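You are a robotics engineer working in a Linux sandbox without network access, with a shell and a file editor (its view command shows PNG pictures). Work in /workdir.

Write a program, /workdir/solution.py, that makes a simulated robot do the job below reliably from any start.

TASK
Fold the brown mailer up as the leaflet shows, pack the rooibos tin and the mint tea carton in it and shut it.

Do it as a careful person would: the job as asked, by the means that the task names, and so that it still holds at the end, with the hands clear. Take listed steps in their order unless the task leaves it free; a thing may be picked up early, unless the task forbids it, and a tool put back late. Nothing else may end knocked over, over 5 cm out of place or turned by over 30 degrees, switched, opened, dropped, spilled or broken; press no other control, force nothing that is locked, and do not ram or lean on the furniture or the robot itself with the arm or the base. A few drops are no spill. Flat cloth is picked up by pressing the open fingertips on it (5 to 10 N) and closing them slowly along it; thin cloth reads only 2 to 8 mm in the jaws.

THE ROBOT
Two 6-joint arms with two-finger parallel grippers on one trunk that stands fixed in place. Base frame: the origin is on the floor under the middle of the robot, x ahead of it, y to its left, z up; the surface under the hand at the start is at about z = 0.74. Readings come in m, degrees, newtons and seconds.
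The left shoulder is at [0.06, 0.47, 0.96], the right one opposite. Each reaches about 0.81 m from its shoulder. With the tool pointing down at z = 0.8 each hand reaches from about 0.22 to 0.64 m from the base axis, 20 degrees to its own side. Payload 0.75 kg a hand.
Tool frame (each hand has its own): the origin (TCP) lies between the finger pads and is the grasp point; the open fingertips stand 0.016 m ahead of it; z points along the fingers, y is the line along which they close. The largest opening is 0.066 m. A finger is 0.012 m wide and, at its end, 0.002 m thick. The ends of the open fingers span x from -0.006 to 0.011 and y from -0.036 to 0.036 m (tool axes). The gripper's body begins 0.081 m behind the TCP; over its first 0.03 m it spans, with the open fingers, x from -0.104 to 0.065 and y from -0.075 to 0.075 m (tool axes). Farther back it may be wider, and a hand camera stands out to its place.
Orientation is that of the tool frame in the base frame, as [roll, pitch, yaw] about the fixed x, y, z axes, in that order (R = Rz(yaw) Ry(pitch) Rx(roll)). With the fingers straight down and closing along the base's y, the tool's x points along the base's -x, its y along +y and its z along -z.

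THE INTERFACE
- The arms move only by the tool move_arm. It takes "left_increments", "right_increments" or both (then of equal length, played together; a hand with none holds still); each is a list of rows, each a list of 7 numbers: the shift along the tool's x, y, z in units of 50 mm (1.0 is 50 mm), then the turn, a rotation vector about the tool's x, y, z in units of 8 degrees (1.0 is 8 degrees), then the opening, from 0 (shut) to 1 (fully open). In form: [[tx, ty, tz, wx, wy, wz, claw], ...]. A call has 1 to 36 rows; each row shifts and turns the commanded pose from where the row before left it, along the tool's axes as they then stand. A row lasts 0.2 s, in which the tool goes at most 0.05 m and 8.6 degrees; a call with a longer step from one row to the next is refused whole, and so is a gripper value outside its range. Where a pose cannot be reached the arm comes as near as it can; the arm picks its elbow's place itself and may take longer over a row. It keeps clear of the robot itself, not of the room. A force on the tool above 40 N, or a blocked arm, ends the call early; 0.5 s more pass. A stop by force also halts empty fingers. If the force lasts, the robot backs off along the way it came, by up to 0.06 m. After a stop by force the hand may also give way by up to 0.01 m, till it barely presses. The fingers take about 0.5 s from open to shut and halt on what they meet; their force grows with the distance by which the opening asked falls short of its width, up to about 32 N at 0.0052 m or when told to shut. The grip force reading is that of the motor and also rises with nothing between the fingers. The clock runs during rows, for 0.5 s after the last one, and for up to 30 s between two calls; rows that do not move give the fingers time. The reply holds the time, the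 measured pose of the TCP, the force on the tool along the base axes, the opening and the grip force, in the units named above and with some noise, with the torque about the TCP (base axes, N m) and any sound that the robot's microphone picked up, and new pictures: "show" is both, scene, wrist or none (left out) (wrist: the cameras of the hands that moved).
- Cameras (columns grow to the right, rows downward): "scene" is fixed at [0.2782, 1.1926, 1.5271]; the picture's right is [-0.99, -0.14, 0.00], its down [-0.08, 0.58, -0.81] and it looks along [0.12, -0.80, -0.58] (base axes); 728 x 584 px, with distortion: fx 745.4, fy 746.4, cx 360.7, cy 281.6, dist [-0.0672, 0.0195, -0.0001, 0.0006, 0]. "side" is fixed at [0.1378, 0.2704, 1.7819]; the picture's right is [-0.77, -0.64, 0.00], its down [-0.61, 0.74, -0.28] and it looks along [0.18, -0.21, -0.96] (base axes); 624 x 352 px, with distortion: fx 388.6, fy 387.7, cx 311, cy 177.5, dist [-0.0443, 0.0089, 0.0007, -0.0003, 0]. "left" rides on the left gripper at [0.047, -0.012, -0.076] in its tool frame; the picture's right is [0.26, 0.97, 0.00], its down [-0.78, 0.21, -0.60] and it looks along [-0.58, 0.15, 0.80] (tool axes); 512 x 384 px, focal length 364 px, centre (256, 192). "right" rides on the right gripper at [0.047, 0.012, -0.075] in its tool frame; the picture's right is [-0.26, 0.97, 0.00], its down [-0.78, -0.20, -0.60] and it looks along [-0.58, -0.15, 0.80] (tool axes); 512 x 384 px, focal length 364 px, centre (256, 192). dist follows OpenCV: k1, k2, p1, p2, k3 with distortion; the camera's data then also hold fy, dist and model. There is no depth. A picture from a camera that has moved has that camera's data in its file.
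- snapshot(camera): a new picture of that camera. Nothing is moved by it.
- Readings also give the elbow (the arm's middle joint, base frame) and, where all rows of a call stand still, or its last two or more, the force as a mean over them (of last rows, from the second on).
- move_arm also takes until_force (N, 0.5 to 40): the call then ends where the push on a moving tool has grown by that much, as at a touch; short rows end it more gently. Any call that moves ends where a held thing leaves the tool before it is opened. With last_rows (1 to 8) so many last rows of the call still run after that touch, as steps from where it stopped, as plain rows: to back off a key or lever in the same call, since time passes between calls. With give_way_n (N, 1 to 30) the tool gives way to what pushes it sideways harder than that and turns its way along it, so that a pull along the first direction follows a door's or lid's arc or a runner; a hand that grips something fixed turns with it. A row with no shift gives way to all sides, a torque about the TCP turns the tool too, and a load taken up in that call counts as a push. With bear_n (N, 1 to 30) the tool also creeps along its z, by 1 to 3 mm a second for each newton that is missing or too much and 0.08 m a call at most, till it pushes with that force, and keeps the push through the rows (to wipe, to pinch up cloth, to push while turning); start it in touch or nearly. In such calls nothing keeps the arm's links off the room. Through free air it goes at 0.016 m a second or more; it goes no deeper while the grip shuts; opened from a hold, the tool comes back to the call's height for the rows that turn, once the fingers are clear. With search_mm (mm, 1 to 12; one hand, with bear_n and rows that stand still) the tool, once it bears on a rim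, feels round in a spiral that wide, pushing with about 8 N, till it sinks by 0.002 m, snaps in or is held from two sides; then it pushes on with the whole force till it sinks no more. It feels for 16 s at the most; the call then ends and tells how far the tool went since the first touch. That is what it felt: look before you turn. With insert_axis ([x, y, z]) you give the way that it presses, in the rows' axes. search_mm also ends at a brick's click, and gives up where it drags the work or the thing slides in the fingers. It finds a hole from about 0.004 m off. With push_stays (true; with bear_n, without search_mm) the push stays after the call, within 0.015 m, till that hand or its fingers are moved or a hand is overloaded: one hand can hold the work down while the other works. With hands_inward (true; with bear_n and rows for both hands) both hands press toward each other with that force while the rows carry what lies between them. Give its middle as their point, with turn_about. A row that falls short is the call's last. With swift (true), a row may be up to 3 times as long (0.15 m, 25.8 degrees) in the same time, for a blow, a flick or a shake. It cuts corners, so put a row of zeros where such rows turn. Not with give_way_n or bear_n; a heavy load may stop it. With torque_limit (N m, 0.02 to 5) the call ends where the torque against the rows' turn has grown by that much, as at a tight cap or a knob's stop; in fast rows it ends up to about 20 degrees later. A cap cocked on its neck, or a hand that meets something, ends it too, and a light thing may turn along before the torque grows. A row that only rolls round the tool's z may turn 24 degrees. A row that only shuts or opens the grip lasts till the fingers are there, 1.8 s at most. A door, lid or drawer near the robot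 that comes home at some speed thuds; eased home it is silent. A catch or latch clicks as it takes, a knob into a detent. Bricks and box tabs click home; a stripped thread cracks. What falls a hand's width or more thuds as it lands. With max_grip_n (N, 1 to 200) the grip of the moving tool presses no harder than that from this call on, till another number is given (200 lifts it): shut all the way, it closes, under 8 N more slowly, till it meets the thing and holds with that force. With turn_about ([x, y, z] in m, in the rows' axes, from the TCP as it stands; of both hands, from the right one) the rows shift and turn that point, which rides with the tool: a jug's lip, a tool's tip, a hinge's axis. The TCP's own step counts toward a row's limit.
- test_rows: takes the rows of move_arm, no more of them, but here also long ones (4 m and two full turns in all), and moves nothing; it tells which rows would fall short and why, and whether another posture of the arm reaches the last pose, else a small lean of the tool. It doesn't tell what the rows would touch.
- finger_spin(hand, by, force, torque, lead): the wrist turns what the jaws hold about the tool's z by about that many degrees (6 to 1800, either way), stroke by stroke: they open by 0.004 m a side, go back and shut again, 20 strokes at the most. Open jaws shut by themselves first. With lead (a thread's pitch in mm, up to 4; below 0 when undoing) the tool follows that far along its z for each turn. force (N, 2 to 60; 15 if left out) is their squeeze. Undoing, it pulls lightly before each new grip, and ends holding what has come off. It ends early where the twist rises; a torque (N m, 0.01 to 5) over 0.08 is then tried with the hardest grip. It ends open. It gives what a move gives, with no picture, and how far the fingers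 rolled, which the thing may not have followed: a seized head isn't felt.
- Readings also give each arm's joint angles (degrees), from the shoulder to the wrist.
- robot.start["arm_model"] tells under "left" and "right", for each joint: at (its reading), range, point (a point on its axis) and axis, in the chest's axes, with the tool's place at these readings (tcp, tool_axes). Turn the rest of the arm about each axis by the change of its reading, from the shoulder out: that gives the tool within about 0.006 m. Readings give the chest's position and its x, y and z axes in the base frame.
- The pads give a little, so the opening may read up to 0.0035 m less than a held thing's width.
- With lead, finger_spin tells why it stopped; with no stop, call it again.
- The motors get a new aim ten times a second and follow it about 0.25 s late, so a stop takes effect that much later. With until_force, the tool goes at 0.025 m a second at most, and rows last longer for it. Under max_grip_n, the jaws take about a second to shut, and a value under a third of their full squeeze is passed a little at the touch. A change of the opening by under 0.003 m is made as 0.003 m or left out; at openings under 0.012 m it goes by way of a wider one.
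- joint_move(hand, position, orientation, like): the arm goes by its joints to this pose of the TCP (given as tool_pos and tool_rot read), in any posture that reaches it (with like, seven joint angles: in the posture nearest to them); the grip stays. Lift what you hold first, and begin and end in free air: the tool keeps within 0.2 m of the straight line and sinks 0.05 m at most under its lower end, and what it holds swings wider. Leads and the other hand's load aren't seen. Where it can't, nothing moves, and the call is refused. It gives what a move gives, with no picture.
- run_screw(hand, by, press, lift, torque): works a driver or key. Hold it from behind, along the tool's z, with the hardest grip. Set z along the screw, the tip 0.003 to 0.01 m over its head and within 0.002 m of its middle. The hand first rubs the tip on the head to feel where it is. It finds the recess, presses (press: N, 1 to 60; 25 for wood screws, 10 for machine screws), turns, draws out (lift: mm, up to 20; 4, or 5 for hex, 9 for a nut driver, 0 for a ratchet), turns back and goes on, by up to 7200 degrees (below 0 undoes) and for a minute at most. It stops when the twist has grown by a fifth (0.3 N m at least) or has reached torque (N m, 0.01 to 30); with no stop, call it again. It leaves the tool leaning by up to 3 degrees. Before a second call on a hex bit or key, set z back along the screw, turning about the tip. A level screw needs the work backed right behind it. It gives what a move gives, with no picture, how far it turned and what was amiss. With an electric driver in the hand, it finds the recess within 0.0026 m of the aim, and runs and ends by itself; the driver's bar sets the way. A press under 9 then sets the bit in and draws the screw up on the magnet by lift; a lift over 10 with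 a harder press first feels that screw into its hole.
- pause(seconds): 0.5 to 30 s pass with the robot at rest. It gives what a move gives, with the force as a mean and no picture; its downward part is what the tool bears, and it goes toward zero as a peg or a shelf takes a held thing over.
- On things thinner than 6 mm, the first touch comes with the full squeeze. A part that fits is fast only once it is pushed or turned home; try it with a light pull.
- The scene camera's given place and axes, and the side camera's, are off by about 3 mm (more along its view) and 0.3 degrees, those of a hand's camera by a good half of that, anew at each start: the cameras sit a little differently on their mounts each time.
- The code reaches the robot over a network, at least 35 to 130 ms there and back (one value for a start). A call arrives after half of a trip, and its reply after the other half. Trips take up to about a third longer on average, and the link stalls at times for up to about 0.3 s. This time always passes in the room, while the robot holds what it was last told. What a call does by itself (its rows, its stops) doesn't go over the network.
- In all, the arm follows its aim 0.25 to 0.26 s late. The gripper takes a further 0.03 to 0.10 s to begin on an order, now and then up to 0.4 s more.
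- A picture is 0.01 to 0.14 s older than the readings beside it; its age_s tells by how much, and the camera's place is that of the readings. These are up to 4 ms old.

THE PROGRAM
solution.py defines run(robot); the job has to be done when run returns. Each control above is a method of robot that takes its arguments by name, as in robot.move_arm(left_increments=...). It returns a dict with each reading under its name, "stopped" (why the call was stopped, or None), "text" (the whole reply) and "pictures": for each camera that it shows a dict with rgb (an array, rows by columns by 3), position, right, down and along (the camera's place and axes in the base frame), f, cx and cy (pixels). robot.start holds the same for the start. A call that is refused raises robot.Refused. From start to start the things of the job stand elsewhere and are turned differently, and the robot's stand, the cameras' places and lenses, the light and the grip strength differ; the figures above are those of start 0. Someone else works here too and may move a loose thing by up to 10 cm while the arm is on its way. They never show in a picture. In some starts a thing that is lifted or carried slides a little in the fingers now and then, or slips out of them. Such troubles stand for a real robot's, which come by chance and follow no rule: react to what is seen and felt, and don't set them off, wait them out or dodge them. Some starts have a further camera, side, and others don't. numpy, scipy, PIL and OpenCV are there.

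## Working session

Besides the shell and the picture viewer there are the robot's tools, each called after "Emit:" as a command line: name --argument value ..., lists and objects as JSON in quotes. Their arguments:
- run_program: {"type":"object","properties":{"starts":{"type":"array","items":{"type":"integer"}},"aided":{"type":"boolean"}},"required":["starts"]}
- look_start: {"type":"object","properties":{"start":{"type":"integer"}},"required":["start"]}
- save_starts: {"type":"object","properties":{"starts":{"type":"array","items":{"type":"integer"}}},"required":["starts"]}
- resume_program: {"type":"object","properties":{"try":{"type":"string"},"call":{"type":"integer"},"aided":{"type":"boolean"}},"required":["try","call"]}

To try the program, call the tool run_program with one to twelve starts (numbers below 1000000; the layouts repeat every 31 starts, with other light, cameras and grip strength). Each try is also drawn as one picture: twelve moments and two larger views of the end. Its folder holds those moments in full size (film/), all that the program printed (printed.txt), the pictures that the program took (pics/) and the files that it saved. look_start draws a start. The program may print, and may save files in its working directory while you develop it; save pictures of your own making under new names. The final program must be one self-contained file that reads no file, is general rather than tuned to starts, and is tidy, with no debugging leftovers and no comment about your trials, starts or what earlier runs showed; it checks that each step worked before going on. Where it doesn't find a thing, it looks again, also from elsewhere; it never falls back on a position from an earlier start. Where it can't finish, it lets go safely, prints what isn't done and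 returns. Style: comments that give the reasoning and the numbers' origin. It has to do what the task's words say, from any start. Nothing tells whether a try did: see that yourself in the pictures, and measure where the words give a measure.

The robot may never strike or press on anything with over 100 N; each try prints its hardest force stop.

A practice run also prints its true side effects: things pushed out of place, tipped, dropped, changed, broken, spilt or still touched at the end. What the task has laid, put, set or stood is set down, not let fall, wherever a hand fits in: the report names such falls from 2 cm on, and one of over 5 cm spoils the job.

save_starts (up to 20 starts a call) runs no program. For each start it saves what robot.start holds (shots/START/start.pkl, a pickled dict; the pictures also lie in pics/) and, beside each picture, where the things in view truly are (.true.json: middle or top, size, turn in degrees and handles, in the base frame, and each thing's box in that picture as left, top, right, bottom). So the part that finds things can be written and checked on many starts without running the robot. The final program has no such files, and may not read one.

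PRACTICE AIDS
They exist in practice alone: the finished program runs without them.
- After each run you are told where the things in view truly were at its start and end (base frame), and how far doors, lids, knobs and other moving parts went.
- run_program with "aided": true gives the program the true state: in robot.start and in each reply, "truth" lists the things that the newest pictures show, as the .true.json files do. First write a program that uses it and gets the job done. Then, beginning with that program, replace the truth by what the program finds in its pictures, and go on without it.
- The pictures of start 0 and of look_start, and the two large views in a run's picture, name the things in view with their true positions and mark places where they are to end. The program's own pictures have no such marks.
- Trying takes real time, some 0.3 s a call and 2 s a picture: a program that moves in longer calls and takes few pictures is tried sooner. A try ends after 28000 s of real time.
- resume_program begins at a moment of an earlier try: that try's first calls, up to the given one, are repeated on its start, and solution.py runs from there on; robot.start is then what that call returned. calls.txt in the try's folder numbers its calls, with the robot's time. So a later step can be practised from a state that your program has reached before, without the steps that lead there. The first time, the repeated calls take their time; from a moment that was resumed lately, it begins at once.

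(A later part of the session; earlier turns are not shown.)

```bash
cd /workdir && cat src/6_fold.py
```

```text
# ---------------------------------------------------------------------------------------------------
# Folding the tray
#
# A crease springs back to about 0.6 of the angle that it was held at, so a wall has to be bent to nearly
# 150 degrees to stand upright. A crease is also stiff beside the mailer's weight (2.2 N m a radian for
# each metre of its length), so one hand holds the floor down while the other one folds.
# ---------------------------------------------------------------------------------------------------

# Where the mailer lies for each step. Flat, it just fits between the table's edge and the leaflet. The front
# wall and its ears need room for a hand between them and the robot, while the other hand still reaches the
# lid. The lid is shut with a hand behind the back wall, which has to be in reach.
FOR_BACK, FOR_FRONT, FOR_EARS, FOR_TRAY = on_table(0.31, 0), on_table(0.45, 0, -2), on_table(0.405, 0), on_table(0.37, 0)
WALL_STIFFNESS = 0.42  # N m a radian
SLIDING = 0.03  # an opening at which both fingertips stay on one flap, clear of the slits beside it


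def lid_angle(bot):
    """The lid's angle from upright."""
    return bot.world.angle('back') - 90 + bot.world.angle('lid')


def on_floor(x, y, R):
    return at([x, y, THICK], R, TIP)


HOLD = on_floor(-0.012, 0.02, tilt(0, 0, 180))


def placed(bot, goal, slack):
    """Whether the mailer lies at the goal: within 6 mm ahead, 8 mm aside and 2.5 degrees, times the slack."""
    T = bot.world.mailer()
    return max(*abs(T - goal)[:2, 3] / [0.006, 0.008], gap(T, goal)[1] / 2.5) < slack


def way_to(hand, goal):
    """The motion that takes the mailer to the goal, and a little more, since the fingers creep on the card."""
    way = sided(hand.side, inv(hand.world.mailer()) @ goal)
    return between(np.eye(4), way, 1 + min(0.25, 0.02 / np.linalg.norm(way[:3, 3])))


def drag(bot, goal):
    """The hands press on the mailer with 9 N each. Slide it to the goal, against a friction of 0.4."""
    moves, plans = [(hand.plan().end, way_to(hand, goal)) for hand in bot.hands], []
    n = int(max(max(d / 0.01, a / 3) for d, a in (gap(T, way @ T) for T, way in moves))) + 1
    for hand, (T, way) in zip(bot.hands, moves):
        path = [between(np.eye(4), way, (k + 1) / n) @ T for k in range(n)]
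        plans.append(hand.plan().line(*path, push=9 * (0.4 * unit((way @ T - T)[:3, 3]) - Z)).relax().by(z=0.03))
    bot.run(*plans)
    bot.world.expect_mailer(goal, 0.005)


def sliding_grip(hand, goal):
    """Where the hand presses to slide the mailer to the goal.

    On the flat blank it tries the outer wall and then the back ear, since the blank may lie far aside or
    with a corner at the robot's plate. Once a wall is up it goes farther out, clear of the ears.
    """
    flat = hand.angle('back') < 10
    for x, y in ((0, 0.13), (0.02, 0.2), (0.085, 0.12), (0.15, 0.07)) if flat else ((0, 0.2), (0.015, 0.2)):
        T = on_floor(x, y, tilt(-90, 15 if flat else 8, -90))
        with suppress(Trouble):
            plan = hand.plan().swing(shifted(T, z=0.07), SLIDING).line(T, way_to(hand, goal) @ T)
            if hand.bot.clearance([plan], alone=True) > 0.012:
                return T
    raise Trouble(f'the {hand.side} hand cannot get at the mailer')


def slide(bot, goal):
    """Press on both side flaps and slide the mailer until it lies at the goal."""
    for slack in (1, 1, 1, 1.2, 1.4, 1.6, 1.8):
        clear_table(bot)
        if placed(bot, goal, slack):
            return
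        before = bot.world.mailer()
        bot.run(*(hand.plan().swing(shifted(sliding_grip(hand, goal), z=0.07), SLIDING).stay(2) for hand in bot.hands))
        bot.look()
        if gap(before, bot.world.mailer())[0] < 0.02:  # else it has been moved meanwhile
            bot.run(*(hand.plan().press(sliding_grip(hand, goal), 9) for hand in bot.hands))
            drag(bot, goal)
        bot.watch()
    raise Trouble('the mailer does not slide into place')


def come(hand, T, opening):
    """From the side to just over a place on the mailer's floor, passing over the walls."""
    return hand.plan().swing(shifted(T, y=0.1, z=0.1), opening).line(shifted(T, z=0.085), shifted(T, z=0.03))


def leave(hand):
    return hand.plan().relax().by(z=0.075).by(y=0.1, z=0.025).retire()


def hold(hand, T, force):
    """Press with both open fingertips. If only one bears, the torque shows it, and the hand is rolled level."""
    hand.plan().press(T, force).run()
    for _ in range(2):
        torque = hand.measured[:3, 0] @ hand.moment
        if abs(torque) < 0.4:
            break
        plan = hand.plan()
        plan.line(plan.end @ pose(TIP, turn(X, sign(hand.side) * torque / 0.8)) @ pose(-TIP)).stay(1).run()


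def pry_pose(x, y, z, finger):
    """The outer finger's inner face at a point. The hand leans so that its other finger clears the card."""
    return at([x, y, z], tilt(-90, 8, 90 - 90 * finger), pad(finger))


def pry(hand, x, y, finger, radius, top):
    """Lift the cut edge at (x, y) of a flap that lies flat, so that it stays up by some 15 mm.

    No finger fits under flat card. But a finger that is pushed against the edge with 7 N grips it by
    friction and takes it up along its arc. A finger that is 1 mm too high would ride over the edge, so the
    hand first feels for the table, and then slides in on it to feel for the edge.
    """
    plan = hand.plan().line(pry_pose(x, y + 0.006, 0.006, finger), opening=OPEN, push=NO_FORCE, step=0.006)
    plan.line(pry_pose(x, y + 0.006, 0, finger), push=-9 * Z, step=0.006).stay(1).run()
    z = min(apply(hand.now, pad(finger))[2], 0)
    plan = hand.plan().line(pry_pose(x, y + 0.006, z, finger), push=-5 * Z)
    plan.line(pry_pose(x, y - 0.004, z, finger), push=-5 * Z - 8 * Y, step=0.003).stay(2).run()
    T = pry_pose(x, apply(hand.now, pad(finger))[1] - 0.001, z, finger)
    plan = hand.plan().line(T, push=-Z - 7 * Y)
    for angle in (1, 4, *range(9, top + 1, 6)):
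        c, s = cs(angle)
        plan.line(shifted(T, y=radius * (c - 1), z=radius * s), push=-7 * (c * Y + s * Z) + 1.5 * (c * Z - s * Y))
    plan.stay(10).by(y=0.012, push=NO_FORCE).by(y=0.023).run()


def lid_grip(angle, opening, y=0.079, slant=25, pitch=0, height=0.084, off=0.0):
    """From the side, the lower finger behind the lid's corner just above the back wall.

    slant turns the hand in the lid's plane, and pitch turns it out of that plane, away from the table.
    """
    M = panel('lid', back=angle)
    up, out, normal = M[:3, :3].T
    (cg, sg), (cp, sp) = cs(slant), cs(pitch)
    R = frame(-cp * (cg * out + sg * up) - sp * normal, y=cp * normal - sp * out)
    return at(apply(M, [WALL + height, y, -THICK / 2 - off]), R, pad(-1, opening))


def check_grip(hand, least, most, what):
    if not least < hand.width < most:
        raise Trouble(f'the {hand.side} hand has not got hold of {what} (opening {hand.width * 1e3:.1f} mm)')


def grasp_lid(hand):
    """Take the standing lid by its faces. The lower finger keeps its place while the jaws close."""
    angle = hand.angle('back')
    T = lid_grip(angle, 0.04, off=0.012)
    plan = hand.plan().swing(backed(T, 0.08), 0.04).line(T, step=0.015)
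    for opening in (0.03, 0.02, 0.012):
        plan.line(lid_grip(angle, opening, off=opening / 2 - 0.006), opening=opening)
    plan.line(lid_grip(angle, THICK), opening=0).stay(2).run()
    check_grip(hand, 0.0008, 0.006, 'the lid')


# The finger's way under the lid as the back wall rises: angle, opening, y, slant, pitch, height.
UNDER_LID = np.array([(0, 0.066, 0.102, 0, 35, 0.086), (15, 0.066, 0.087, 15, 33, 0.084),
                      (30, 0.05, 0.08, 22, 24, 0.084), (45, 0.03, 0.079, 25, 14, 0.084),
                      (60, 0.016, 0.079, 25, 6, 0.084), (80, 0.014, 0.079, 25, 0, 0.084)])


def lift_wing(hand):
    """Pry up a wing of the flat lid: it opens a way under the lid's corner."""
    T = on_floor(0.165, 0.03, tilt(-60, 20, 90))
    hand.bot.run(hand.plan().swing(pry_pose(0.186, WING_EDGE + 0.005, 0.03, 1), OPEN),
                 hand.other.plan().swing(shifted(T, z=0.05), 0))
    hand.other.plan().press(T, 20).run()
    pry(hand, 0.186, WING_EDGE, 1, WING_EDGE - WING, 52)
    hand.bot.run(hand.plan().by(-0.04, 0.04, 0.05), hand.other.plan().relax().by(-0.02, 0.02, 0.06))


def lift_back(hand):
    """Go under the lid's corner, raise the back wall with it, and shut the jaws on it."""
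    way = lambda angle: [np.interp(angle, UNDER_LID[:, 0], column) for column in UNDER_LID.T]
    first = max(hand.angle('back') - 8, 0)
    if first:
        T = lid_grip(*way(first))
        plan = hand.plan().swing(shifted(T, y=0.07, z=0.04), OPEN).line(shifted(T, y=0.06, z=0.01)).line(T, step=0.008)
    else:
        T = lid_grip(0, OPEN, 0.165, 0, 35, 0.095, -0.008)
        plan = hand.plan().swing(shifted(T, -0.02, 0.03, 0.08), OPEN).line(T, step=0.015)
        plan.line(lid_grip(0, OPEN, 0.125, 0, 35, 0.09, -0.005), lid_grip(0, OPEN, 0.102, 0, 35, 0.086, -0.005), step=0.008)
    for angle in np.arange(first + 3, 82, 3):
        push = panel('back', back=angle)[:3, 2] * np.interp(angle, [0, 20, 40, 80], [0, 1.8, 1.8, 3.5])
        plan.line(lid_grip(*way(angle)), opening=way(angle)[1], push=push, step=0.008)
    plan.line(lid_grip(84, 0.014), push=back_force(84) * X).line(lid_grip(84, THICK), opening=0).stay(2).run()
    check_grip(hand, 0.0008, 0.006, 'the lid')


def back_force(angle):
    """The force on the lid that bends the back wall. Past upright, a push down the wall is added that
    makes the whole force vertical, so that the mailer needs no other hold and does not slide."""
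    c, s = cs(angle)
    across = WALL_STIFFNESS * np.radians(0.45 * angle) / 0.084
    return across * np.array([-s, 0, c]) - min(12, across * s / max(-c, 1e-3)) * np.array([c, 0, s])


def back_wall(hand):
    bot, holder = hand.bot, hand.other
    slide(bot, FOR_BACK)
    if hand.angle('back') < 12 and hand.angle('wing') < 18:
        lift_wing(hand)
        bot.watch({hand.hinge('wing'): 28})
        if hand.angle('wing') < 18:
            raise Trouble('the wing has not come up')
    T = on_floor(-0.01, 0, tilt(0, 0, 180))
    come(holder, T, OPEN).press(T, 17).run()
    if hand.angle('back') < 60:
        lift_back(hand)
    else:
        grasp_lid(hand)
    grip = lambda a: lid_grip(a, THICK, slant=np.interp(a, [110, 146], [25, 28]),
                              pitch=np.interp(a, [110, 130, 146], [0, -8, -18]))
    hand.plan().line(grip(86), push=back_force(86)).run()
    holder.plan().relax().by(z=0.03).by(-0.01, 0.22, 0.05).retire().run()
    plan = hand.plan()
    for angle in (*range(90, 131, 5), 134, 138, 142, 145, 147):
        plan.line(grip(angle), push=back_force(angle))
    plan.stay(90)  # the crease yields for some 15 s
    for angle in range(140, 89, -10):
        plan.line(grip(angle), push=back_force(angle) * max(0.3, (angle - 88) / 58))
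    plan.relax().stay(2, 0.04).back(0.08).run()


def shelf(angle):
    """The lower open finger under the front wall, 48 mm from its crease."""
    R = turn(X, -np.interp(angle, [40, 100], [0, 20])) @ tilt(0, np.interp(angle, [20, 100], [54, 50]), 90)
    return at(apply(panel('front', front=angle), [-WALL - 0.048, 0.07, -THICK / 2]), R, pad(-np.sign(R[0, 1])))


def before_front(hand, angle):
    T = shifted(shelf(angle), x=-0.026)
    return hand.plan().swing(shifted(T, 0.01, 0.03, 0.06), OPEN).line(T)


def push_front(hand, angles, wait):
    """Push the front wall over through the angles, wait, let it spring back and take the hand away."""
    def force(angle):
        c, s = cs(angle)
        across = WALL_STIFFNESS * np.radians(max(0.45 * angle, 15)) / 0.048
        return across * (np.array([s, 0, c]) + np.interp(angle, [70, 125], [0, 0.35]) * np.array([c, 0, -s]))

    plan, holding, rest = hand.plan(), hand.other.plan(), 0.6 * angles[-1]
    for angle in angles:
        plan.line(shelf(angle), push=force(angle))
        # Past upright the push itself bears down on the mailer, and the hold can ease off.
        holding.line(holding.end, push=-np.interp(angle, [115, 135], [20, 13]) * Z)
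        holding.stay(len(plan.steps) - len(holding.steps))
    plan.stay(wait)
    for share in (0.8, 0.6, 0.4, 0.2, 0, -0.2):
        angle = rest + share * (angles[-1] - rest)
        plan.line(shelf(angle), push=force(angle) * max(share, 0))
    hand.bot.run(plan.by(x=-0.015, z=0.02).by(y=0.04, z=0.06), holding)
    leave(hand.other).run()


def lift_front(hand):
    """The front wall is too stiff to pry. So the other hand tips the whole mailer back by its lid, which
    lifts the front edge by 25 mm, and sets that edge down on a finger."""
    bot, holder = hand.bot, hand.other
    slide(bot, FOR_FRONT)
    before_front(hand, 6).run()
    grasp_lid(holder)
    holder.plan().line(*(lid_grip(a, THICK) for a in np.linspace(hand.angle('back'), 63, 6)[1:])).stay(1).run()
    hand.plan().line(shelf(6), step=0.008).run()
    holder.plan().line(*(lid_grip(a, THICK) for a in (66, 69, 72, 76, 80))).stay(2, 0.04).back(0.09).retire().run()
    T = on_floor(-0.008, 0.042, tilt(0, 4, 180))
    come(holder, T, OPEN).press(T, 20).run()
    push_front(hand, range(14, 79, 8), 5)


def front_wall(hand):
    bot, holder = hand.bot, hand.other
    slide(bot, FOR_FRONT)
    # The hold is as far back as it can be, since the wall comes over to within 10 mm of the middle.
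    T, first = on_floor(0.0355, 0.042, tilt(0, 18.5, 180)), max(hand.angle('front') - 16, 8)
    come(holder, T, OPEN).press(T, 20).run()
    before_front(hand, first).line(shelf(first), step=0.008).run()
    push_front(hand, [*np.arange(first, 125, 8), 130, 135, 139, 143], 90)


def pinch(plan, place, inside):
    """Squeeze a flap flat against its wall for 3 s, which leaves it at about 98 degrees, and let go.

    place(inside, opening) is the pose with the pushing finger so far inside the wall (both in mm).
    """
    for t in np.linspace(1, 0, 8)[1:]:
        plan.line(place(inside * t, 50 * t), opening=0.05 * t)
    plan.stay(15).run()
    return plan.hand.plan().line(place(36, 60), opening=0.06, step=0.002)


# The way of the finger that sweeps an ear in, and the hand's slope: out from the ear's crease, inside the
# wall, height (mm), degrees. It starts low and far out; else the wall tips and the ear jams on the side flap.
EAR_SWEEP = [(43, -3, 15, 40), (41, 13, 16, 40), (32, 27, 19, 37), (18, 37, 28, 30), (2, 40, 36, 24), (-14, 38, 37, 23)]


def fold_ear(hand, wall):
    """One finger sweeps the ear round while the other passes behind the wall; then they pinch both."""
    def place(out, inside, z, slope, opening=50):
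        lean = z / np.tan(np.radians(np.interp(out, [18, 41], [89, hand.angle(wall)])))
        x = WALL + (lean - inside + opening / 2) / 1e3
        return at([x if wall == 'back' else -x, EAR + out / 1e3, z / 1e3],
                  tilt(-90, 90 - (slope if wall == 'back' else 40), -90), TIP)

    # Overbending the wall has bent the ear back; the finger comes in 22 degrees behind it.
    c, s = cs(min(hand.angle(wall + ' ear'), -10) - 22)
    entry, (out, inside, z, slope) = place(48 * c, 48 * s, 15, 40), EAR_SWEEP[-1]
    plan = hand.plan().swing(shifted(entry, y=0.051, z=0.035), 0.05).line(shifted(entry, y=0.031, z=0.005), entry, step=0.015)
    plan.line(*(place(*p) for p in EAR_SWEEP), step=0.006)
    plan = pinch(plan, lambda inside, opening: place(out, inside, z, slope, opening), inside)
    plan.line(place(10, 36, z, slope, 60), place(70, 36, z + 10, slope + 8, 60), step=0.015).run()


def ears(hand):
    slide(hand.bot, FOR_EARS)
    come(hand.other, HOLD, OPEN).run()
    hold(hand.other, HOLD, 24)
    for wall in ('front', 'back'):
        if hand.angle(wall + ' ear') < 80:
            fold_ear(hand, wall)
    hand.bot.run(hand.plan().retire(), leave(hand.other))


# Shut fingertips under the side flap's free edge: angle of the outer wall, and of the inner wall to it.
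UNDER_SIDE = np.array([(0, 20, -100), (15, 33, -100), (30, 43, -105)])
# Then they push it up and over: the same two angles, distance from the free edge (mm), the hand's lean.
RAISE_SIDE = np.array([(30, 43, 20, 52), (48, 47, 28, 60), (68, 47, 37, 70), (88, 47, 45, 78), (91, 70, 48, 80)])
# The fingers' sides press the ridge down on the ears' edges, which bends the upper of its two creases; left
# to itself, the lower one would take all the bend. Place (mm) and force (N), each inward and down.
RIDGE = [(83, 71.5, 3, 6), (82, 71, 6, 10), (80, 70, 7, 13)]
# The open jaws come over the side. While the outer finger stands the outer wall up, the inner one keeps the
# inner wall just above the ears, which it would drag along; then it rolls that wall in. Rows hold the inner
# finger's y and z (mm), the hand's lean, pitch and yaw, and the opening (mm).
CAGE = np.array([(134, 98, 28, 14, 22, 66), (90, 92, 26, 16, 15, 66), (72, 77, 27, 19, 5, 58), (52, 75, 22, 25, 0, 56),
                 (56, 61, 17, 31, 0, 49), (57, 47, 15, 35, 0, 46), (69, 37, 10, 38, 0, 32)])
# After a roll that has not caught, the inner wall lies level, and the jaws come in lower.
CAGE_AGAIN = np.vstack([(112, 77, 26, 15, 16, 66), (86, 74, 27, 16, 12, 62), CAGE[2:]])
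# The angles of the outer wall, its top and the inner wall: as they spring back after the ridge has been
# creased, as they do after a roll that has not caught, and with the tabs in their slots.
STOOD, ROLLED, CAUGHT = (53, 42, 19), (55, 45, 65), (90, 78, 101)


def under_side(outer, bend, yaw):
    c, s = cs(max(outer + bend, 65))
    edge = apply(panel('inner', outer=outer, top=bend / 3, inner=bend * 2 / 3), [-0.005, INNER_EDGE, 0])
    R = turn(X, -45) @ tilt(0, 0, yaw)
    return at(edge + 0.0052 * np.array([0, s, -c]) - 0.017 * np.array([0, c, s]), R, TIP)


def raise_side(outer, bend, distance, lean):
    R, (c, s) = tilt(-90, lean, -90), cs(max(outer + bend, 110 - lean))
    edge = apply(panel('inner', outer=outer, top=bend / 4, inner=bend * 3 / 4), [-0.01, INNER_EDGE, 0])
    normal = np.array([0, s, -c])
    off = THICK / 2 + TIP_HALF_WIDTH * abs(normal @ R[:, 0])
    return at(edge - distance / 1e3 * np.array([0, c, s]) + off * normal, R, TIP)


def cage(y, z, lean, pitch, yaw, opening):
    R = turn(X, -lean) @ tilt(0, pitch, 180 + yaw)
    return at([0.03, y / 1e3, z / 1e3], R, pad(1, opening / 1e3))


def side_angles(hand, *angles):
    return dict(zip(map(hand.hinge, ('outer', 'top', 'inner')), angles))


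def side_lift(hand):
    """The height of the side flap's free edge."""
    return apply(hand.world.panels()[hand.hinge('inner')], [0, sign(hand.side) * INNER_EDGE, 0])[2] - TABLE


def stand_side(hand):
    """Pry the side flap up, stand the outer wall against the ears and crease the ridge over them."""
    for _ in range(3):
        if side_lift(hand) > 0.012:
            break
        hand.plan().swing(pry_pose(-0.012, INNER_EDGE + 0.005, 0.03, -1), OPEN).run()
        pry(hand, -0.012, INNER_EDGE, -1, INNER_EDGE - TOP, 57)
        hand.bot.look(side_angles(hand, 0, 2, 14), cameras=[hand.side])
    if side_lift(hand) < 0.012:
        raise Trouble('the side flap has not come up')
    T = under_side(*UNDER_SIDE[0])
    plan = hand.plan().swing(shifted(T, y=0.04, z=0.05), 0)
    plan.line(shifted(T, y=0.025, z=0.004), shifted(T, y=0.008), T, step=0.008)
    plan.line(*(under_side(*blend(UNDER_SIDE, t)) for t in quarters(0, 2)), step=0.008)
    for t in quarters(0, 4):
        plan.line(raise_side(*blend(RAISE_SIDE, t)), opening=0.062 if t > 1 else 0, step=0.008)
    for y, z, inward, down in RIDGE:
        plan.line(at([-0.01, y / 1e3, z / 1e3], tilt(-90, 80, -90), TIP + TIP_HALF_WIDTH * X),
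                  push=-inward * Y - down * Z).stay(6)
    plan.stay(15).relax().by(y=0.01, z=0.02, step=0.012).by(y=0.04, z=0.015, step=0.012).by(y=0.045, step=0.012)
    plan.retire().stay(2).run()
    hand.bot.look(side_angles(hand, *STOOD), cameras=[hand.side, 'scene'])
    if hand.angle('outer') < 35 or hand.angle('top') < 25:
        raise Trouble('the outer wall has not stayed up')


def follow_cage(plan, way):
    for t in quarters(0, len(way) - 1):
        key = blend(way, t)
        plan.line(cage(*key), opening=key[-1] / 1e3, step=0.008)
    return plan


def roll_side(hand):
    """Roll the inner wall down inside the ears and click its two tabs into the floor's slots."""
    way = CAGE if hand.angle('top') + hand.angle('inner') < 90 else CAGE_AGAIN
    T = cage(*way[0])
    plan = follow_cage(hand.plan().swing(shifted(T, y=0.03, z=0.01), OPEN).line(T, step=0.01), way)
    clicks = plan.line(cage(76, 35, 2, 38, 0, 30)).stay(6, 0).run()
    # Rolling the pinch shears the three layers (9 mm). The tabs mostly stand on the floor and keep them from
    # closing; a roll outward lifts the inner wall and frees them. The jaws may have shut higher than planned.
    height = max(apply(hand.now, TIP)[2] * 1e3 - 1, 33)
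    shut = lambda lean: cage(90, height, lean, 38, 0, 9)
    for lean in range(3, 14, 2):
        clicks += hand.plan().line(shut(lean)).stay(2).run()
        if hand.width < 0.0125:
            break
    clicks += hand.plan().line(shut(3), spin=3).line(shut(3), push=-7 * Z).run()
    if hand.width < 0.0125 and height < 50:
        # The holder makes room. A roll inward drives the inner wall down, and each of its tabs clicks.
        hand.other.plan().relax().by(y=0.005, z=0.02).by(y=0.025, z=0.06).by(y=0.09, z=0.03).run()
        for lean in range(-3, -22, -3):
            clicks += hand.plan().line(shut(lean)).stay(2).run()
            if clicks >= 2:
                break
        hand.plan().line(shut(lean - 9), spin=3).stay(2).run()
    if clicks:
        hand.plan().relax().stay(4, 0.035).back(0.06).by(y=0.06, z=0.035).run()
    else:  # the side will spring open, and would hook a hand that went straight out
        plan = hand.plan().relax().line(cage(76, 35, 2, 38, 0, 30), opening=0.03, spin=3)
        follow_cage(plan, CAGE_AGAIN[::-1]).by(y=0.04, z=0.02).run()
        raise Trouble('the tabs have not clicked')


def square_tray(bot):
    """Take a tray that has strayed by its front wall and draw it back, unless the lid leans over that wall."""
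    for slack in (1.2, 1.5, 2):
        if placed(bot, FOR_TRAY, slack) or lid_angle(bot) > 15:
            return
        hand = bot.left if bot.world.mailer()[1, 3] > 0 else bot.right
        T = at([-WALL - 0.042 * cs(hand.angle('front'))[0], 0.025, 0.042], tilt(0, 0, -90), TIP)
        way_in = shifted(T, y=0.12, z=0.09), shifted(T, z=0.08), shifted(T, z=0.03)
        hand.plan().swing(way_in[0], 0.04).line(*way_in[1:]).line(T, step=0.01).stay(5, 0).run()
        check_grip(hand, 0.0008, 0.006, 'the front wall')
        bot.world.expect_mailer(FOR_TRAY, 0.005)
        hand.plan().line(shifted(T, z=0.002), step=0.01, spin=3).line(T).stay(2).stay(3, 0.03).line(*way_in[::-1]).run()
        bot.watch()


def side_wall(hand):
    bot = hand.bot
    if max(abs(h.angle('outer')) for h in bot.hands) < 15:
        slide(bot, FOR_TRAY)
    else:
        clear_table(bot)
        square_tray(bot)
    T = on_floor(-0.005, 0.042, tilt(-90, 14, 180))
    come(hand.other, T, 0).press(T, 20).run()
    if hand.angle('outer') < 35 or hand.angle('top') < 25:
        stand_side(hand)
    roll_side(hand)


def side_caught(hand):
    """Only the tabs can keep the side rolled up once the hands are off it. From then on it is rigid."""
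    caught = hand.angle('outer') > 82 and hand.angle('top') + hand.angle('inner') > 160
    if caught:
        rigid = {**side_angles(hand, *CAUGHT), hand.hinge('front ear'): 90, hand.hinge('back ear'): 90}
        if hand.other.hinge('outer') in hand.bot.locked:
            rigid.update(front=90, back=90)
        hand.world.expect(rigid, 0.5)
        hand.bot.locked.update(rigid)
    return caught
```

```bash
cd /workdir && cat src/8_job.py
```

```text
# ---------------------------------------------------------------------------------------------------
# The job
# ---------------------------------------------------------------------------------------------------

# Poses that turn every joint a good way while the camera stays on the blank: place, azimuth, lean, yaw.
SURVEY = [pose(p, tilt(*turns)) for p, *turns in (
    ((-0.04, 0.16, 0.2), 0, 0, -20), ((0.02, 0.17, 0.13), 180, 20, -10), ((-0.04, 0.14, 0.09), 0, 0, 10),
    ((0.02, 0.2, 0.1), -90, 20, -20), ((-0.01, 0.21, 0.13), 0, 0, -75), ((0.08, 0.18, 0.13), 0, 0, -125))]


def survey(bot):
    """Find the blank, and calibrate the cameras and the arms on it. Then find the tin and the carton."""
    world = bot.world
    views = [bot.view(name, picture) for name, picture in bot.robot.start['pictures'].items()]
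    fixed = [view for view in views if view.name not in SIDES]
    for view in views:
        if view.name in SIDES:
            world.fit_mount(view)
    world.find_blank(fixed)
    world.look(fixed)
    middle, fitted = on_table(0.33, np.clip(world.mailer()[1, 3], -0.04, 0.04)), []
    for i, T in enumerate(SURVEY):
        bot.run(*(hand.plan().swing(hand.from_base(middle @ sided(hand.side, T)), OPEN).stay(2) for hand in bot.hands))
        if i in (0, len(SURVEY) - 1):
            fixed = bot.snap(bot.fixed_cameras)
            views += fixed
            if not world.look(fixed):  # the arms may have hidden it, or it has been moved
                world.find_blank(fixed)
                world.look(fixed)
        for view in bot.snap(SIDES):
            views.append(view)
            fitted += [view.name] * world.look([view])
    if min(map(fitted.count, SIDES)) < 3:
        raise Trouble('the blank is not seen clearly')
    world.map_table(views)
    for thing in bot.things:
        thing.pose = thing.sight([view for view in views if view.name not in SIDES])
        if thing.pose is None:
            thing.seek()
    for thing, hand in zip(sorted(bot.things, key=lambda thing: -thing.pose[1, 3]), bot.hands):
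        thing.hand = hand


def stages(bot):
    """The leaflet's steps: what is to be done, whether it is, how to do it, and the angles to expect after."""
    world, (left, right) = bot.world, bot.hands
    over = lambda angle, *hinges: lambda: min(map(world.angle, hinges)) > angle
    pair = lambda name: [f'{side} {name}' for side in SIDES]
    yield 'find the mailer', lambda: bot.things[0].hand is not None, lambda: survey(bot)
    yield 'raise the back wall', over(78, 'back'), lambda: back_wall(left), {
        'back': 86, 'left wing': 3, **dict.fromkeys(pair('back ear'), -15)}
    yield 'lift the front wall', over(20, 'front'), lambda: lift_front(left), {'front': 42, 'back': 82}
    yield 'raise the front wall', over(78, 'front'), lambda: front_wall(left), {
        'front': 86, **dict.fromkeys(pair('front ear'), -10)}
    for hand in bot.hands:
        both = [hand.hinge('front ear'), hand.hinge('back ear')]
        yield f'fold the {hand.side} ears in', over(80, *both), lambda: ears(hand), dict.fromkeys(both, 98)
    for hand in (right, left):
        yield (f'roll the {hand.side} wall in', lambda: side_caught(hand), lambda: side_wall(hand),
               *(side_angles(hand, *angles) for angles in (CAUGHT, ROLLED, STOOD)))
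    for thing in bot.things * 2:  # twice, since the second thing may push the first aside
        yield f'pack the {thing.name}', lambda: thing.packed, lambda: pack(thing)
    yield 'fold the tuck flap', over(45, 'tuck'), lambda: crease_tuck(left), {'tuck': 61}
    for hand in bot.hands:
        wing = hand.hinge('wing')
        yield f'fold the {wing} in', over(88, wing), lambda: fold_wing(hand), {wing: 98}
    yield 'crease the lid', over(32, 'lid'), lambda: lean_lid(left), {'lid': 42, 'tuck': 61}
    yield ('shut the lid', lambda: lid_angle(bot) > 85 and world.angle('tuck') > 80, lambda: shut_lid(left),
           {'lid': 90, 'tuck': 90}, {'lid': 50, 'tuck': 65})


def attempt(bot, step, outcomes):
    """Do a step and look at what came of it. After any trouble the hands are first taken out."""
    for act in (step, bot.withdraw, bot.withdraw, bot.withdraw):
        try:
            act()
            return bot.watch(*outcomes)
        except Trouble as trouble:
            print('trouble:', trouble)
    raise Unfinished('the hands do not get clear, or the mailer is not seen')


def run(robot):
    bot = Bot(robot)
    for what, done, step, *outcomes in stages(bot):
        try:
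            for _ in range(5):
                if not done():
                    attempt(bot, step, outcomes)
            if not done():
                raise Unfinished('it has not held after five tries')
        except (Trouble, Unfinished) as reason:
            print(f'not done, with all that follows it: {what} ({reason})')
            with suppress(Trouble, Unfinished):
                bot.withdraw()
            return
    print('done: the mailer is folded, packed and shut')
```

```bash
cd /workdir && cat src/1_geometry.py src/2_arm.py src/3_card.py
```

```text
"""Folds a die-cut mailer, packs the rooibos tin and the mint tea carton in it, and shuts it.

The mailer is modelled as rigid panels on hinges. One filter fits its pose and hinge angles, and the
errors of the arms' readings, to the pictures. Every fold is a path given in the mailer's own frame;
it is followed by a look, and is repeated if the look shows that it has not held.

Lengths are in metres and angles in degrees, unless a name or a comment says otherwise.
"""
import re
from contextlib import suppress
from itertools import combinations

import cv2
import numpy as np
from scipy.ndimage import map_coordinates
from scipy.optimize import minimize
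from scipy.spatial.transform import Rotation

SIDES = ('left', 'right')
X, Y, Z = np.eye(3)
NO_FORCE = np.zeros(3)
TABLE = 0.74


class Trouble(Exception):
    """A step has gone wrong; it may be tried again."""


class Unfinished(Exception):
    """A step has failed too often."""


# ---------------------------------------------------------------------------------------------------
# Poses (4 x 4 matrices)
# ---------------------------------------------------------------------------------------------------

def pose(p, R=np.eye(3)):
    T = np.eye(4)
    T[:3, :3], T[:3, 3] = R, p
    return T


def inv(T):
    return pose(-T[:3, :3].T @ T[:3, 3], T[:3, :3].T)


def apply(T, points):
    return np.asarray(points, float) @ T[:3, :3].T + T[:3, 3]


def unit(v):
    return np.asarray(v, float) / np.linalg.norm(v)


def cs(angle):
    return np.cos(np.radians(angle)), np.sin(np.radians(angle))


def rodrigues(vector):
    return cv2.Rodrigues(np.asarray(vector, float))[0]


def turn(axis, angle):
    return rodrigues(unit(axis) * np.radians(angle))


def rotvec(R):
    return Rotation.from_matrix(R).as_rotvec()


def frame(z, x=None, y=None):
    """The rotation with this z axis whose x (or y) axis is nearest to the one given."""
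    z = unit(z)
    x = unit(np.cross(y, z)) if x is None else unit(x - z * np.dot(x, z))
    return np.array([x, np.cross(z, x), z]).T


def tilt(azimuth, lean, yaw):
    """A hand with its fingers down, turned by yaw, then leant so that they point toward the azimuth.

    At yaw 0 the jaws close along y and the camera is on the -x side; at yaw 180 it is on the +x side.
    """
    c, s = cs(azimuth)
    return turn([s, -c, 0], lean) @ turn(Z, yaw) @ np.diag([-1.0, 1.0, -1.0])


def at(p, R, tool_point):
    """The tool's pose with the orientation R that puts a point of the tool at p."""
    return pose(np.asarray(p, float) - R @ tool_point, R)


def on_table(x, y, yaw=0.0):
    return pose([x, y, TABLE], turn(Z, yaw))


def shifted(T, x=0.0, y=0.0, z=0.0):
    return pose(T[:3, 3] + [x, y, z], T[:3, :3])


def backed(T, distance):
    """The pose drawn back along the fingers."""
    return T @ pose([0, 0, -distance])


def nudged(T, twist):
    """The pose moved in its own frame by three shifts and a rotation vector."""
    return T @ pose(twist[:3], rodrigues(twist[3:]))


def between(A, B, t):
    return pose(A[:3, 3] * (1 - t) + B[:3, 3] * t, A[:3, :3] @ rodrigues(rotvec(A[:3, :3].T @ B[:3, :3]) * t))


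def gap(A, B):
    """Distance and angle between two poses."""
    return np.linalg.norm(A[:3, 3] - B[:3, 3]), np.degrees(np.linalg.norm(rotvec(A[:3, :3].T @ B[:3, :3])))


def sign(side):
    return 1 if side == 'left' else -1


def sided(side, T):
    """A pose of the left hand, mirrored if it is meant for the right one."""
    M = np.diag([1.0, sign(side), 1.0, 1.0])
    return M @ T @ M


def blend(table, t):
    """Row t of a table, for any t between its first and last row."""
    return [np.interp(t, np.arange(len(table)), column) for column in np.transpose(table)]


def quarters(first, last):
    """Quarter steps through a table, from just after the row first to the row last."""
    return np.arange(first, last, 0.25) + 0.25


# ---------------------------------------------------------------------------------------------------
# The arms and hands
# ---------------------------------------------------------------------------------------------------

OPEN = 0.066
# The fingers' ends are 16.4 mm ahead of the TCP and span x = -1.7 ... 7.8 mm (measured in the hand
# cameras' pictures). TIP is the middle between them.
TIP = np.array([0.003, 0, 0.0164])
TIP_HALF_WIDTH = 0.0048
# Boxes round the left hand's rail, wrist, bracket and camera, and round one shut finger (mm, tool axes).
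BODY_BOXES = np.array([[(-35, -77, -112), (27, 77, -70)], [(-35, -25, -215), (25, 25, -112)],
                       [(-112, -22, -150), (-35, 22, -93)], [(27, -30, -97), (63, 8, -72)]]) / 1e3
FINGER_BOXES = np.array([[(-26, 5, -70), (24, 32, -40)], [(-18, 3, -40), (17, 22, -10)],
                         [(-10, 0, -10), (13, 12, 16)]]) / 1e3
BOX_EDGES = np.array([p for p in np.ndindex(4, 4, 4) if sum(v in (0, 3) for v in p) >= 2]) / 3
BODY_POINTS = len(BODY_BOXES) * len(BOX_EDGES)
# The plate that carries the arms ends at this x, between these heights.
PLATE_X, PLATE_Z = 0.178, (0.783, 0.833)
# Torque that bends each joint by a radian, from the lag of the readings under known pushes.
STIFFNESS = np.degrees([2.8, 4.6, 4.0, 1.4, 0.9, 0.3])


def pad(finger, opening=OPEN):
    """The end of the inner face of the finger on the tool's +y (1) or -y (-1) side."""
    return TIP + finger * opening / 2 * Y


def hand_boxes(side, opening):
    finger = FINGER_BOXES + opening / 2 * Y
    return np.sort(np.concatenate([BODY_BOXES * [1, sign(side), 1], finger, finger * [1, -1, 1]]), 1)


def hand_points(side, opening):
    """Points on the edges of the hand's boxes; the first BODY_POINTS are not on the fingers."""
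    boxes = hand_boxes(side, opening)
    return (boxes[:, None, 0] + BOX_EDGES * (boxes[:, 1] - boxes[:, 0])[:, None]).reshape(-1, 3)


def distance_to_hand(points, side, T, opening):
    p, boxes = apply(inv(T), points)[:, None], hand_boxes(side, opening)
    return np.maximum(boxes[:, 0] - p, p - boxes[:, 1]).max(2).min()


def distance_to_plate(points):
    return np.max([points[:, 0] - PLATE_X, points[:, 2] - PLATE_Z[1], PLATE_Z[0] - points[:, 2]], 0).min()


class Chain:
    """An arm's kinematics. Joint angles are in radians."""
    JOINTS = [0, 1, 3, 4, 5, 6]  # the third of the seven listed joints never turns

    def __init__(self, model, chest):
        pick = lambda key: np.array(model[key], float)[self.JOINTS]
        self.home, self.limits, self.points = np.radians(pick('at')), np.radians(pick('range')), pick('point') + chest
        self.axes = np.array([unit(a) for a in pick('axis')])
        self.cross = np.array([np.cross(np.eye(3), a) for a in self.axes])
        U, _, V = np.linalg.svd(np.transpose(model['tool_axes']))
        self.tool = pose(np.add(model['tcp'], chest), U @ V)

    def place(self, q):
        """The tool's pose, and a point on each joint's axis and that axis."""
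        d = (q - self.home)[:, None, None]
        turns = np.eye(3) + np.sin(d) * self.cross + (1 - np.cos(d)) * (self.cross @ self.cross)
        R, p, points, axes = np.eye(3), np.zeros(3), np.empty((6, 3)), np.empty((6, 3))
        for i in range(6):
            points[i], axes[i] = R @ self.points[i] + p, R @ self.axes[i]
            R = R @ turns[i]
            p = points[i] - R @ self.points[i]
        return pose(p, R) @ self.tool, points, axes

    def fk(self, q):
        return self.place(q)[0]

    def jacobian(self, q):
        T, points, axes = self.place(q)
        return T, np.vstack([np.cross(axes, T[:3, 3] - points).T, axes.T])

    def ik(self, T, q):
        q = np.array(q, float)
        for _ in range(40):
            now, J = self.jacobian(q)
            error = np.r_[T[:3, 3] - now[:3, 3], rotvec(T[:3, :3] @ now[:3, :3].T)]
            if abs(error).max() < 1e-6:
                break
            step = J.T @ np.linalg.solve(J @ J.T + 1e-6 * np.eye(6), error)
            q += step * min(1, 0.4 / abs(step).max())
        return q

    def posture(self, T):
        """Joint angles for a pose, with the elbow up and the wrist bent down."""
        wrist = T[:3, 3] - 0.2 * T[:3, 2] - self.points[0]
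        guesses = [np.array([-np.arctan2(wrist[1], wrist[0]), 0.5, 1.4, 0, 1.2, roll])
                   for roll in np.radians(np.arange(-180, 180, 60))]
        q = self.ik(T, min(guesses, key=lambda g: gap(self.fk(g), T)[1]))
        if q[4] < 0:
            q[3:] = q[3] + np.pi, -q[4], q[5] + np.pi
        return (q + np.pi) % (2 * np.pi) - np.pi

    def room(self, q):
        """Degrees left to the nearest joint limit."""
        return np.degrees(np.minimum(q - self.limits[:, 0], self.limits[:, 1] - q).min())

    def lead(self, q, way):
        """How far each joint's aim must lead it when it turns up (way 1) or down (-1) against its friction.

        The figures are the lags read in slow free moves. The shoulder's grow with its load, which is
        taken as 0.85 kg at the elbow and 1.25 kg at the wrist.
        """
        points = self.place(q)[1]
        load = np.hypot(*(points[[2, 4]] - points[1])[:, :2].T) @ [0.85, 1.25] * 9.81 - 6.9
        up = np.array([0.17, 0.75 - 0.15 * load, 0.45, 0.15, 0.1, 0.15])
        down = np.array([-0.17, -1.58 - 0.25 * load, -0.48, -0.22, -0.38, -0.12])
        return np.radians((up + down) / 2 + way * (up - down) / 2)


# ---------------------------------------------------------------------------------------------------
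# The mailer. Its frame has the origin under the middle of its floor, X toward the lid and Y to the left.
# ---------------------------------------------------------------------------------------------------

THICK = 0.0028
# Distances of the creases and free edges from the origin in the flat blank, measured in pictures of it.
WALL, FRONT_EDGE, LID, TUCK = 0.0565, 0.119, 0.1195, 0.2292       # along X
EAR, WING, WING_EDGE = 0.095, 0.087, 0.1413                       # along Y
OUTER, TOP, INNER, INNER_EDGE = 0.0983, 0.1614, 0.1681, 0.2286    # along Y


def make_panels():
    """For each panel: its parent, a point on its crease, the crease's axis, and its outline (mm)."""
    def arc(x, y, radius, first, last):
        return [(x + radius * c, y + radius * s) for c, s in map(cs, np.linspace(first, last, 5))]

    def whole(half):
        return half + [(x, -y) for x, y in half[::-1]]

    panels = {'base': (None, None, None, whole([(-56.5, 98.3), (56.5, 98.3)])),
              'front': ('base', -WALL * X, Y, whole(arc(-119, 0, 10, 0, 90) + [(-119, 95), (-56.5, 95)])),
              'back': ('base', WALL * X, -Y, whole([(56.5, 95), (119.5, 95)])),
              'lid': ('back', LID * X, -Y, whole([(119.5, 88), (229.2, 88)])),
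              'tuck': ('lid', TUCK * X, -Y, whole([(229.2, 83.3)] + arc(268, 65.3, 18, 90, 0)))}
    ear = [(59, 95), (59, 142.7), (63, 146.6), (101, 146.6), (115.6, 120.5), (117.5, 95)]
    wing = [(121.7, 88), (126, 101), (137.5, 115.7), (152.5, 130), (168.7, 141.3), (204.5, 141.3), (223, 88)]
    inner = [(53.1, 168.1), (51, 228.6), (40, 228.6), (38, 231.6), (21, 231.6), (19, 228.6)]
    for side in SIDES:
        for name, parent, crease, outline in (
                ('front ear', 'front', EAR, [(-x, y) for x, y in ear]),
                ('back ear', 'back', EAR, ear),
                ('wing', 'lid', WING, wing),
                ('outer', 'base', OUTER, [(-57.5, 98.3), (-57.5, 161.4), (57.5, 161.4), (57.5, 98.3)]),
                ('top', side + ' outer', TOP, [(-53.3, 161.4), (-53.1, 168.1), (53.1, 168.1), (53.3, 161.4)]),
                ('inner', side + ' top', INNER, [(-x, y) for x, y in inner] + inner[::-1])):
            k = sign(side)
            panels[f'{side} {name}'] = (parent, k * crease * Y, k * X, [(x, k * y) for x, y in outline])
    return panels


PANELS = make_panels()
HINGES = list(PANELS)[1:]
OUTLINES = {name: np.c_[np.array(p[3]) / 1e3, np.zeros(len(p[3]))] for name, p in PANELS.items()}
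# The four slots in the floor that take the inner walls' tabs (mm).
SLOTS = [[(x * 18, y * 89.5), (x * 41, y * 89.5), (x * 41, y * 93.5), (x * 18, y * 93.5)]
         for x in (1, -1) for y in (1, -1)]


def fold(radians):
    """Each panel's pose: it takes points of the flat blank (z = 0 in mid-card) to the mailer's frame."""
    poses = {'base': pose(THICK / 2 * Z)}
    for name, angle in zip(HINGES, radians):
        parent, point, axis, _ = PANELS[name]
        R = rodrigues(axis * angle)
        poses[name] = poses[parent] @ pose(point - R @ point, R)
    return poses


def panel(name, **angles):
    """The pose of one panel (the left one of a pair) when the named hinges stand at these angles."""
    poses = fold(np.radians([angles.get(hinge.replace('left ', ''), 0) for hinge in HINGES]))
    return poses.get(name, poses.get('left ' + name))


def make_edges():
    """Points 4 mm apart along the cut edges and creases: panel, hinge (-1: none), point, tangent, outward."""
    rows = []
    for k, (name, (parent, _, _, outline)) in enumerate(PANELS.items()):
        for hole, polygon in [(False, outline)] + [(True, slot) for slot in SLOTS if name == 'base']:
            corners = np.array(polygon, float)
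            sense = np.sign(cv2.contourArea(np.float32(corners), True)) * (-1 if hole else 1)
            for a, b in zip(corners, np.roll(corners, -1, 0)):
                length = np.linalg.norm(b - a)
                if length < 3.5:
                    continue
                along, n = (b - a) / length, max(1, int(length / 4))
                out = np.array([along[1], -along[0]]) * sense
                for p in a + (np.arange(n)[:, None] + 0.5) / n * (b - a):
                    beyond = [other for other in PANELS if other != name and cv2.pointPolygonTest(
                        np.float32(PANELS[other][3]), tuple(map(float, p + 0.7 * out)), False) >= 0]
                    if not beyond:
                        hinge = -1
                    elif parent == beyond[0] or PANELS[beyond[0]][0] == name:
                        hinge = HINGES.index(name if parent == beyond[0] else beyond[0])
                    else:
                        continue
                    rows.append((k, hinge, *p / 1e3, 0, *along, 0, *out, 0))
    return np.array(rows)


def lineage(name):
    return [] if name == 'base' else [name] + lineage(PANELS[name][0])


def half_planes(outline):
    p = cv2.convexHull(np.float32(outline[:, :2]))[:, 0].astype(float)
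    along = np.roll(p, -1, 0) - p
    normals = np.c_[along[:, 1], -along[:, 0]] / np.linalg.norm(along, axis=1)[:, None]
    return normals, (normals * p).sum(1)


EDGES = make_edges()
CARRIES = np.array([[hinge in lineage(name) for hinge in HINGES] for name in PANELS])
HALF_PLANES = {name: half_planes(outline) for name, outline in OUTLINES.items()}


def beyond_outline(name, points):
    """How far points in a panel's plane lie outside it (negative: inside)."""
    normals, offsets = HALF_PLANES[name]
    return (points[:, :2] @ normals.T - offsets).max(1)


def spread_over(name):
    """Points 6 mm apart all over a panel."""
    low, high = OUTLINES[name].min(0), OUTLINES[name].max(0)
    grid = np.stack(np.meshgrid(*(np.linspace(a, b, int((b - a) / 0.006) + 1) for a, b in zip(low, high))), -1)
    return grid.reshape(-1, 3)[beyond_outline(name, grid.reshape(-1, 3)) < 1e-4]


CARD_POINTS = {name: spread_over(name) for name in PANELS}


def first_hit(poses, eye, points, own):
    """How far along the ray from the eye to each point (1: at the point) it first meets another panel."""
    first = np.full(len(points), np.inf)
    for k, (name, T) in enumerate(poses.items()):
        start = apply(inv(T), eye)
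        ray = apply(inv(T), points) - start
        t = (np.sign(start[2]) * THICK / 2 - start[2]) / np.where(abs(ray[:, 2]) < 1e-9, 1e-9, ray[:, 2])
        hit = (t > 0) & (t < first) & (own != k) & (beyond_outline(name, start + t[:, None] * ray) < 0.0005)
        first[hit] = t[hit]
    return first
```

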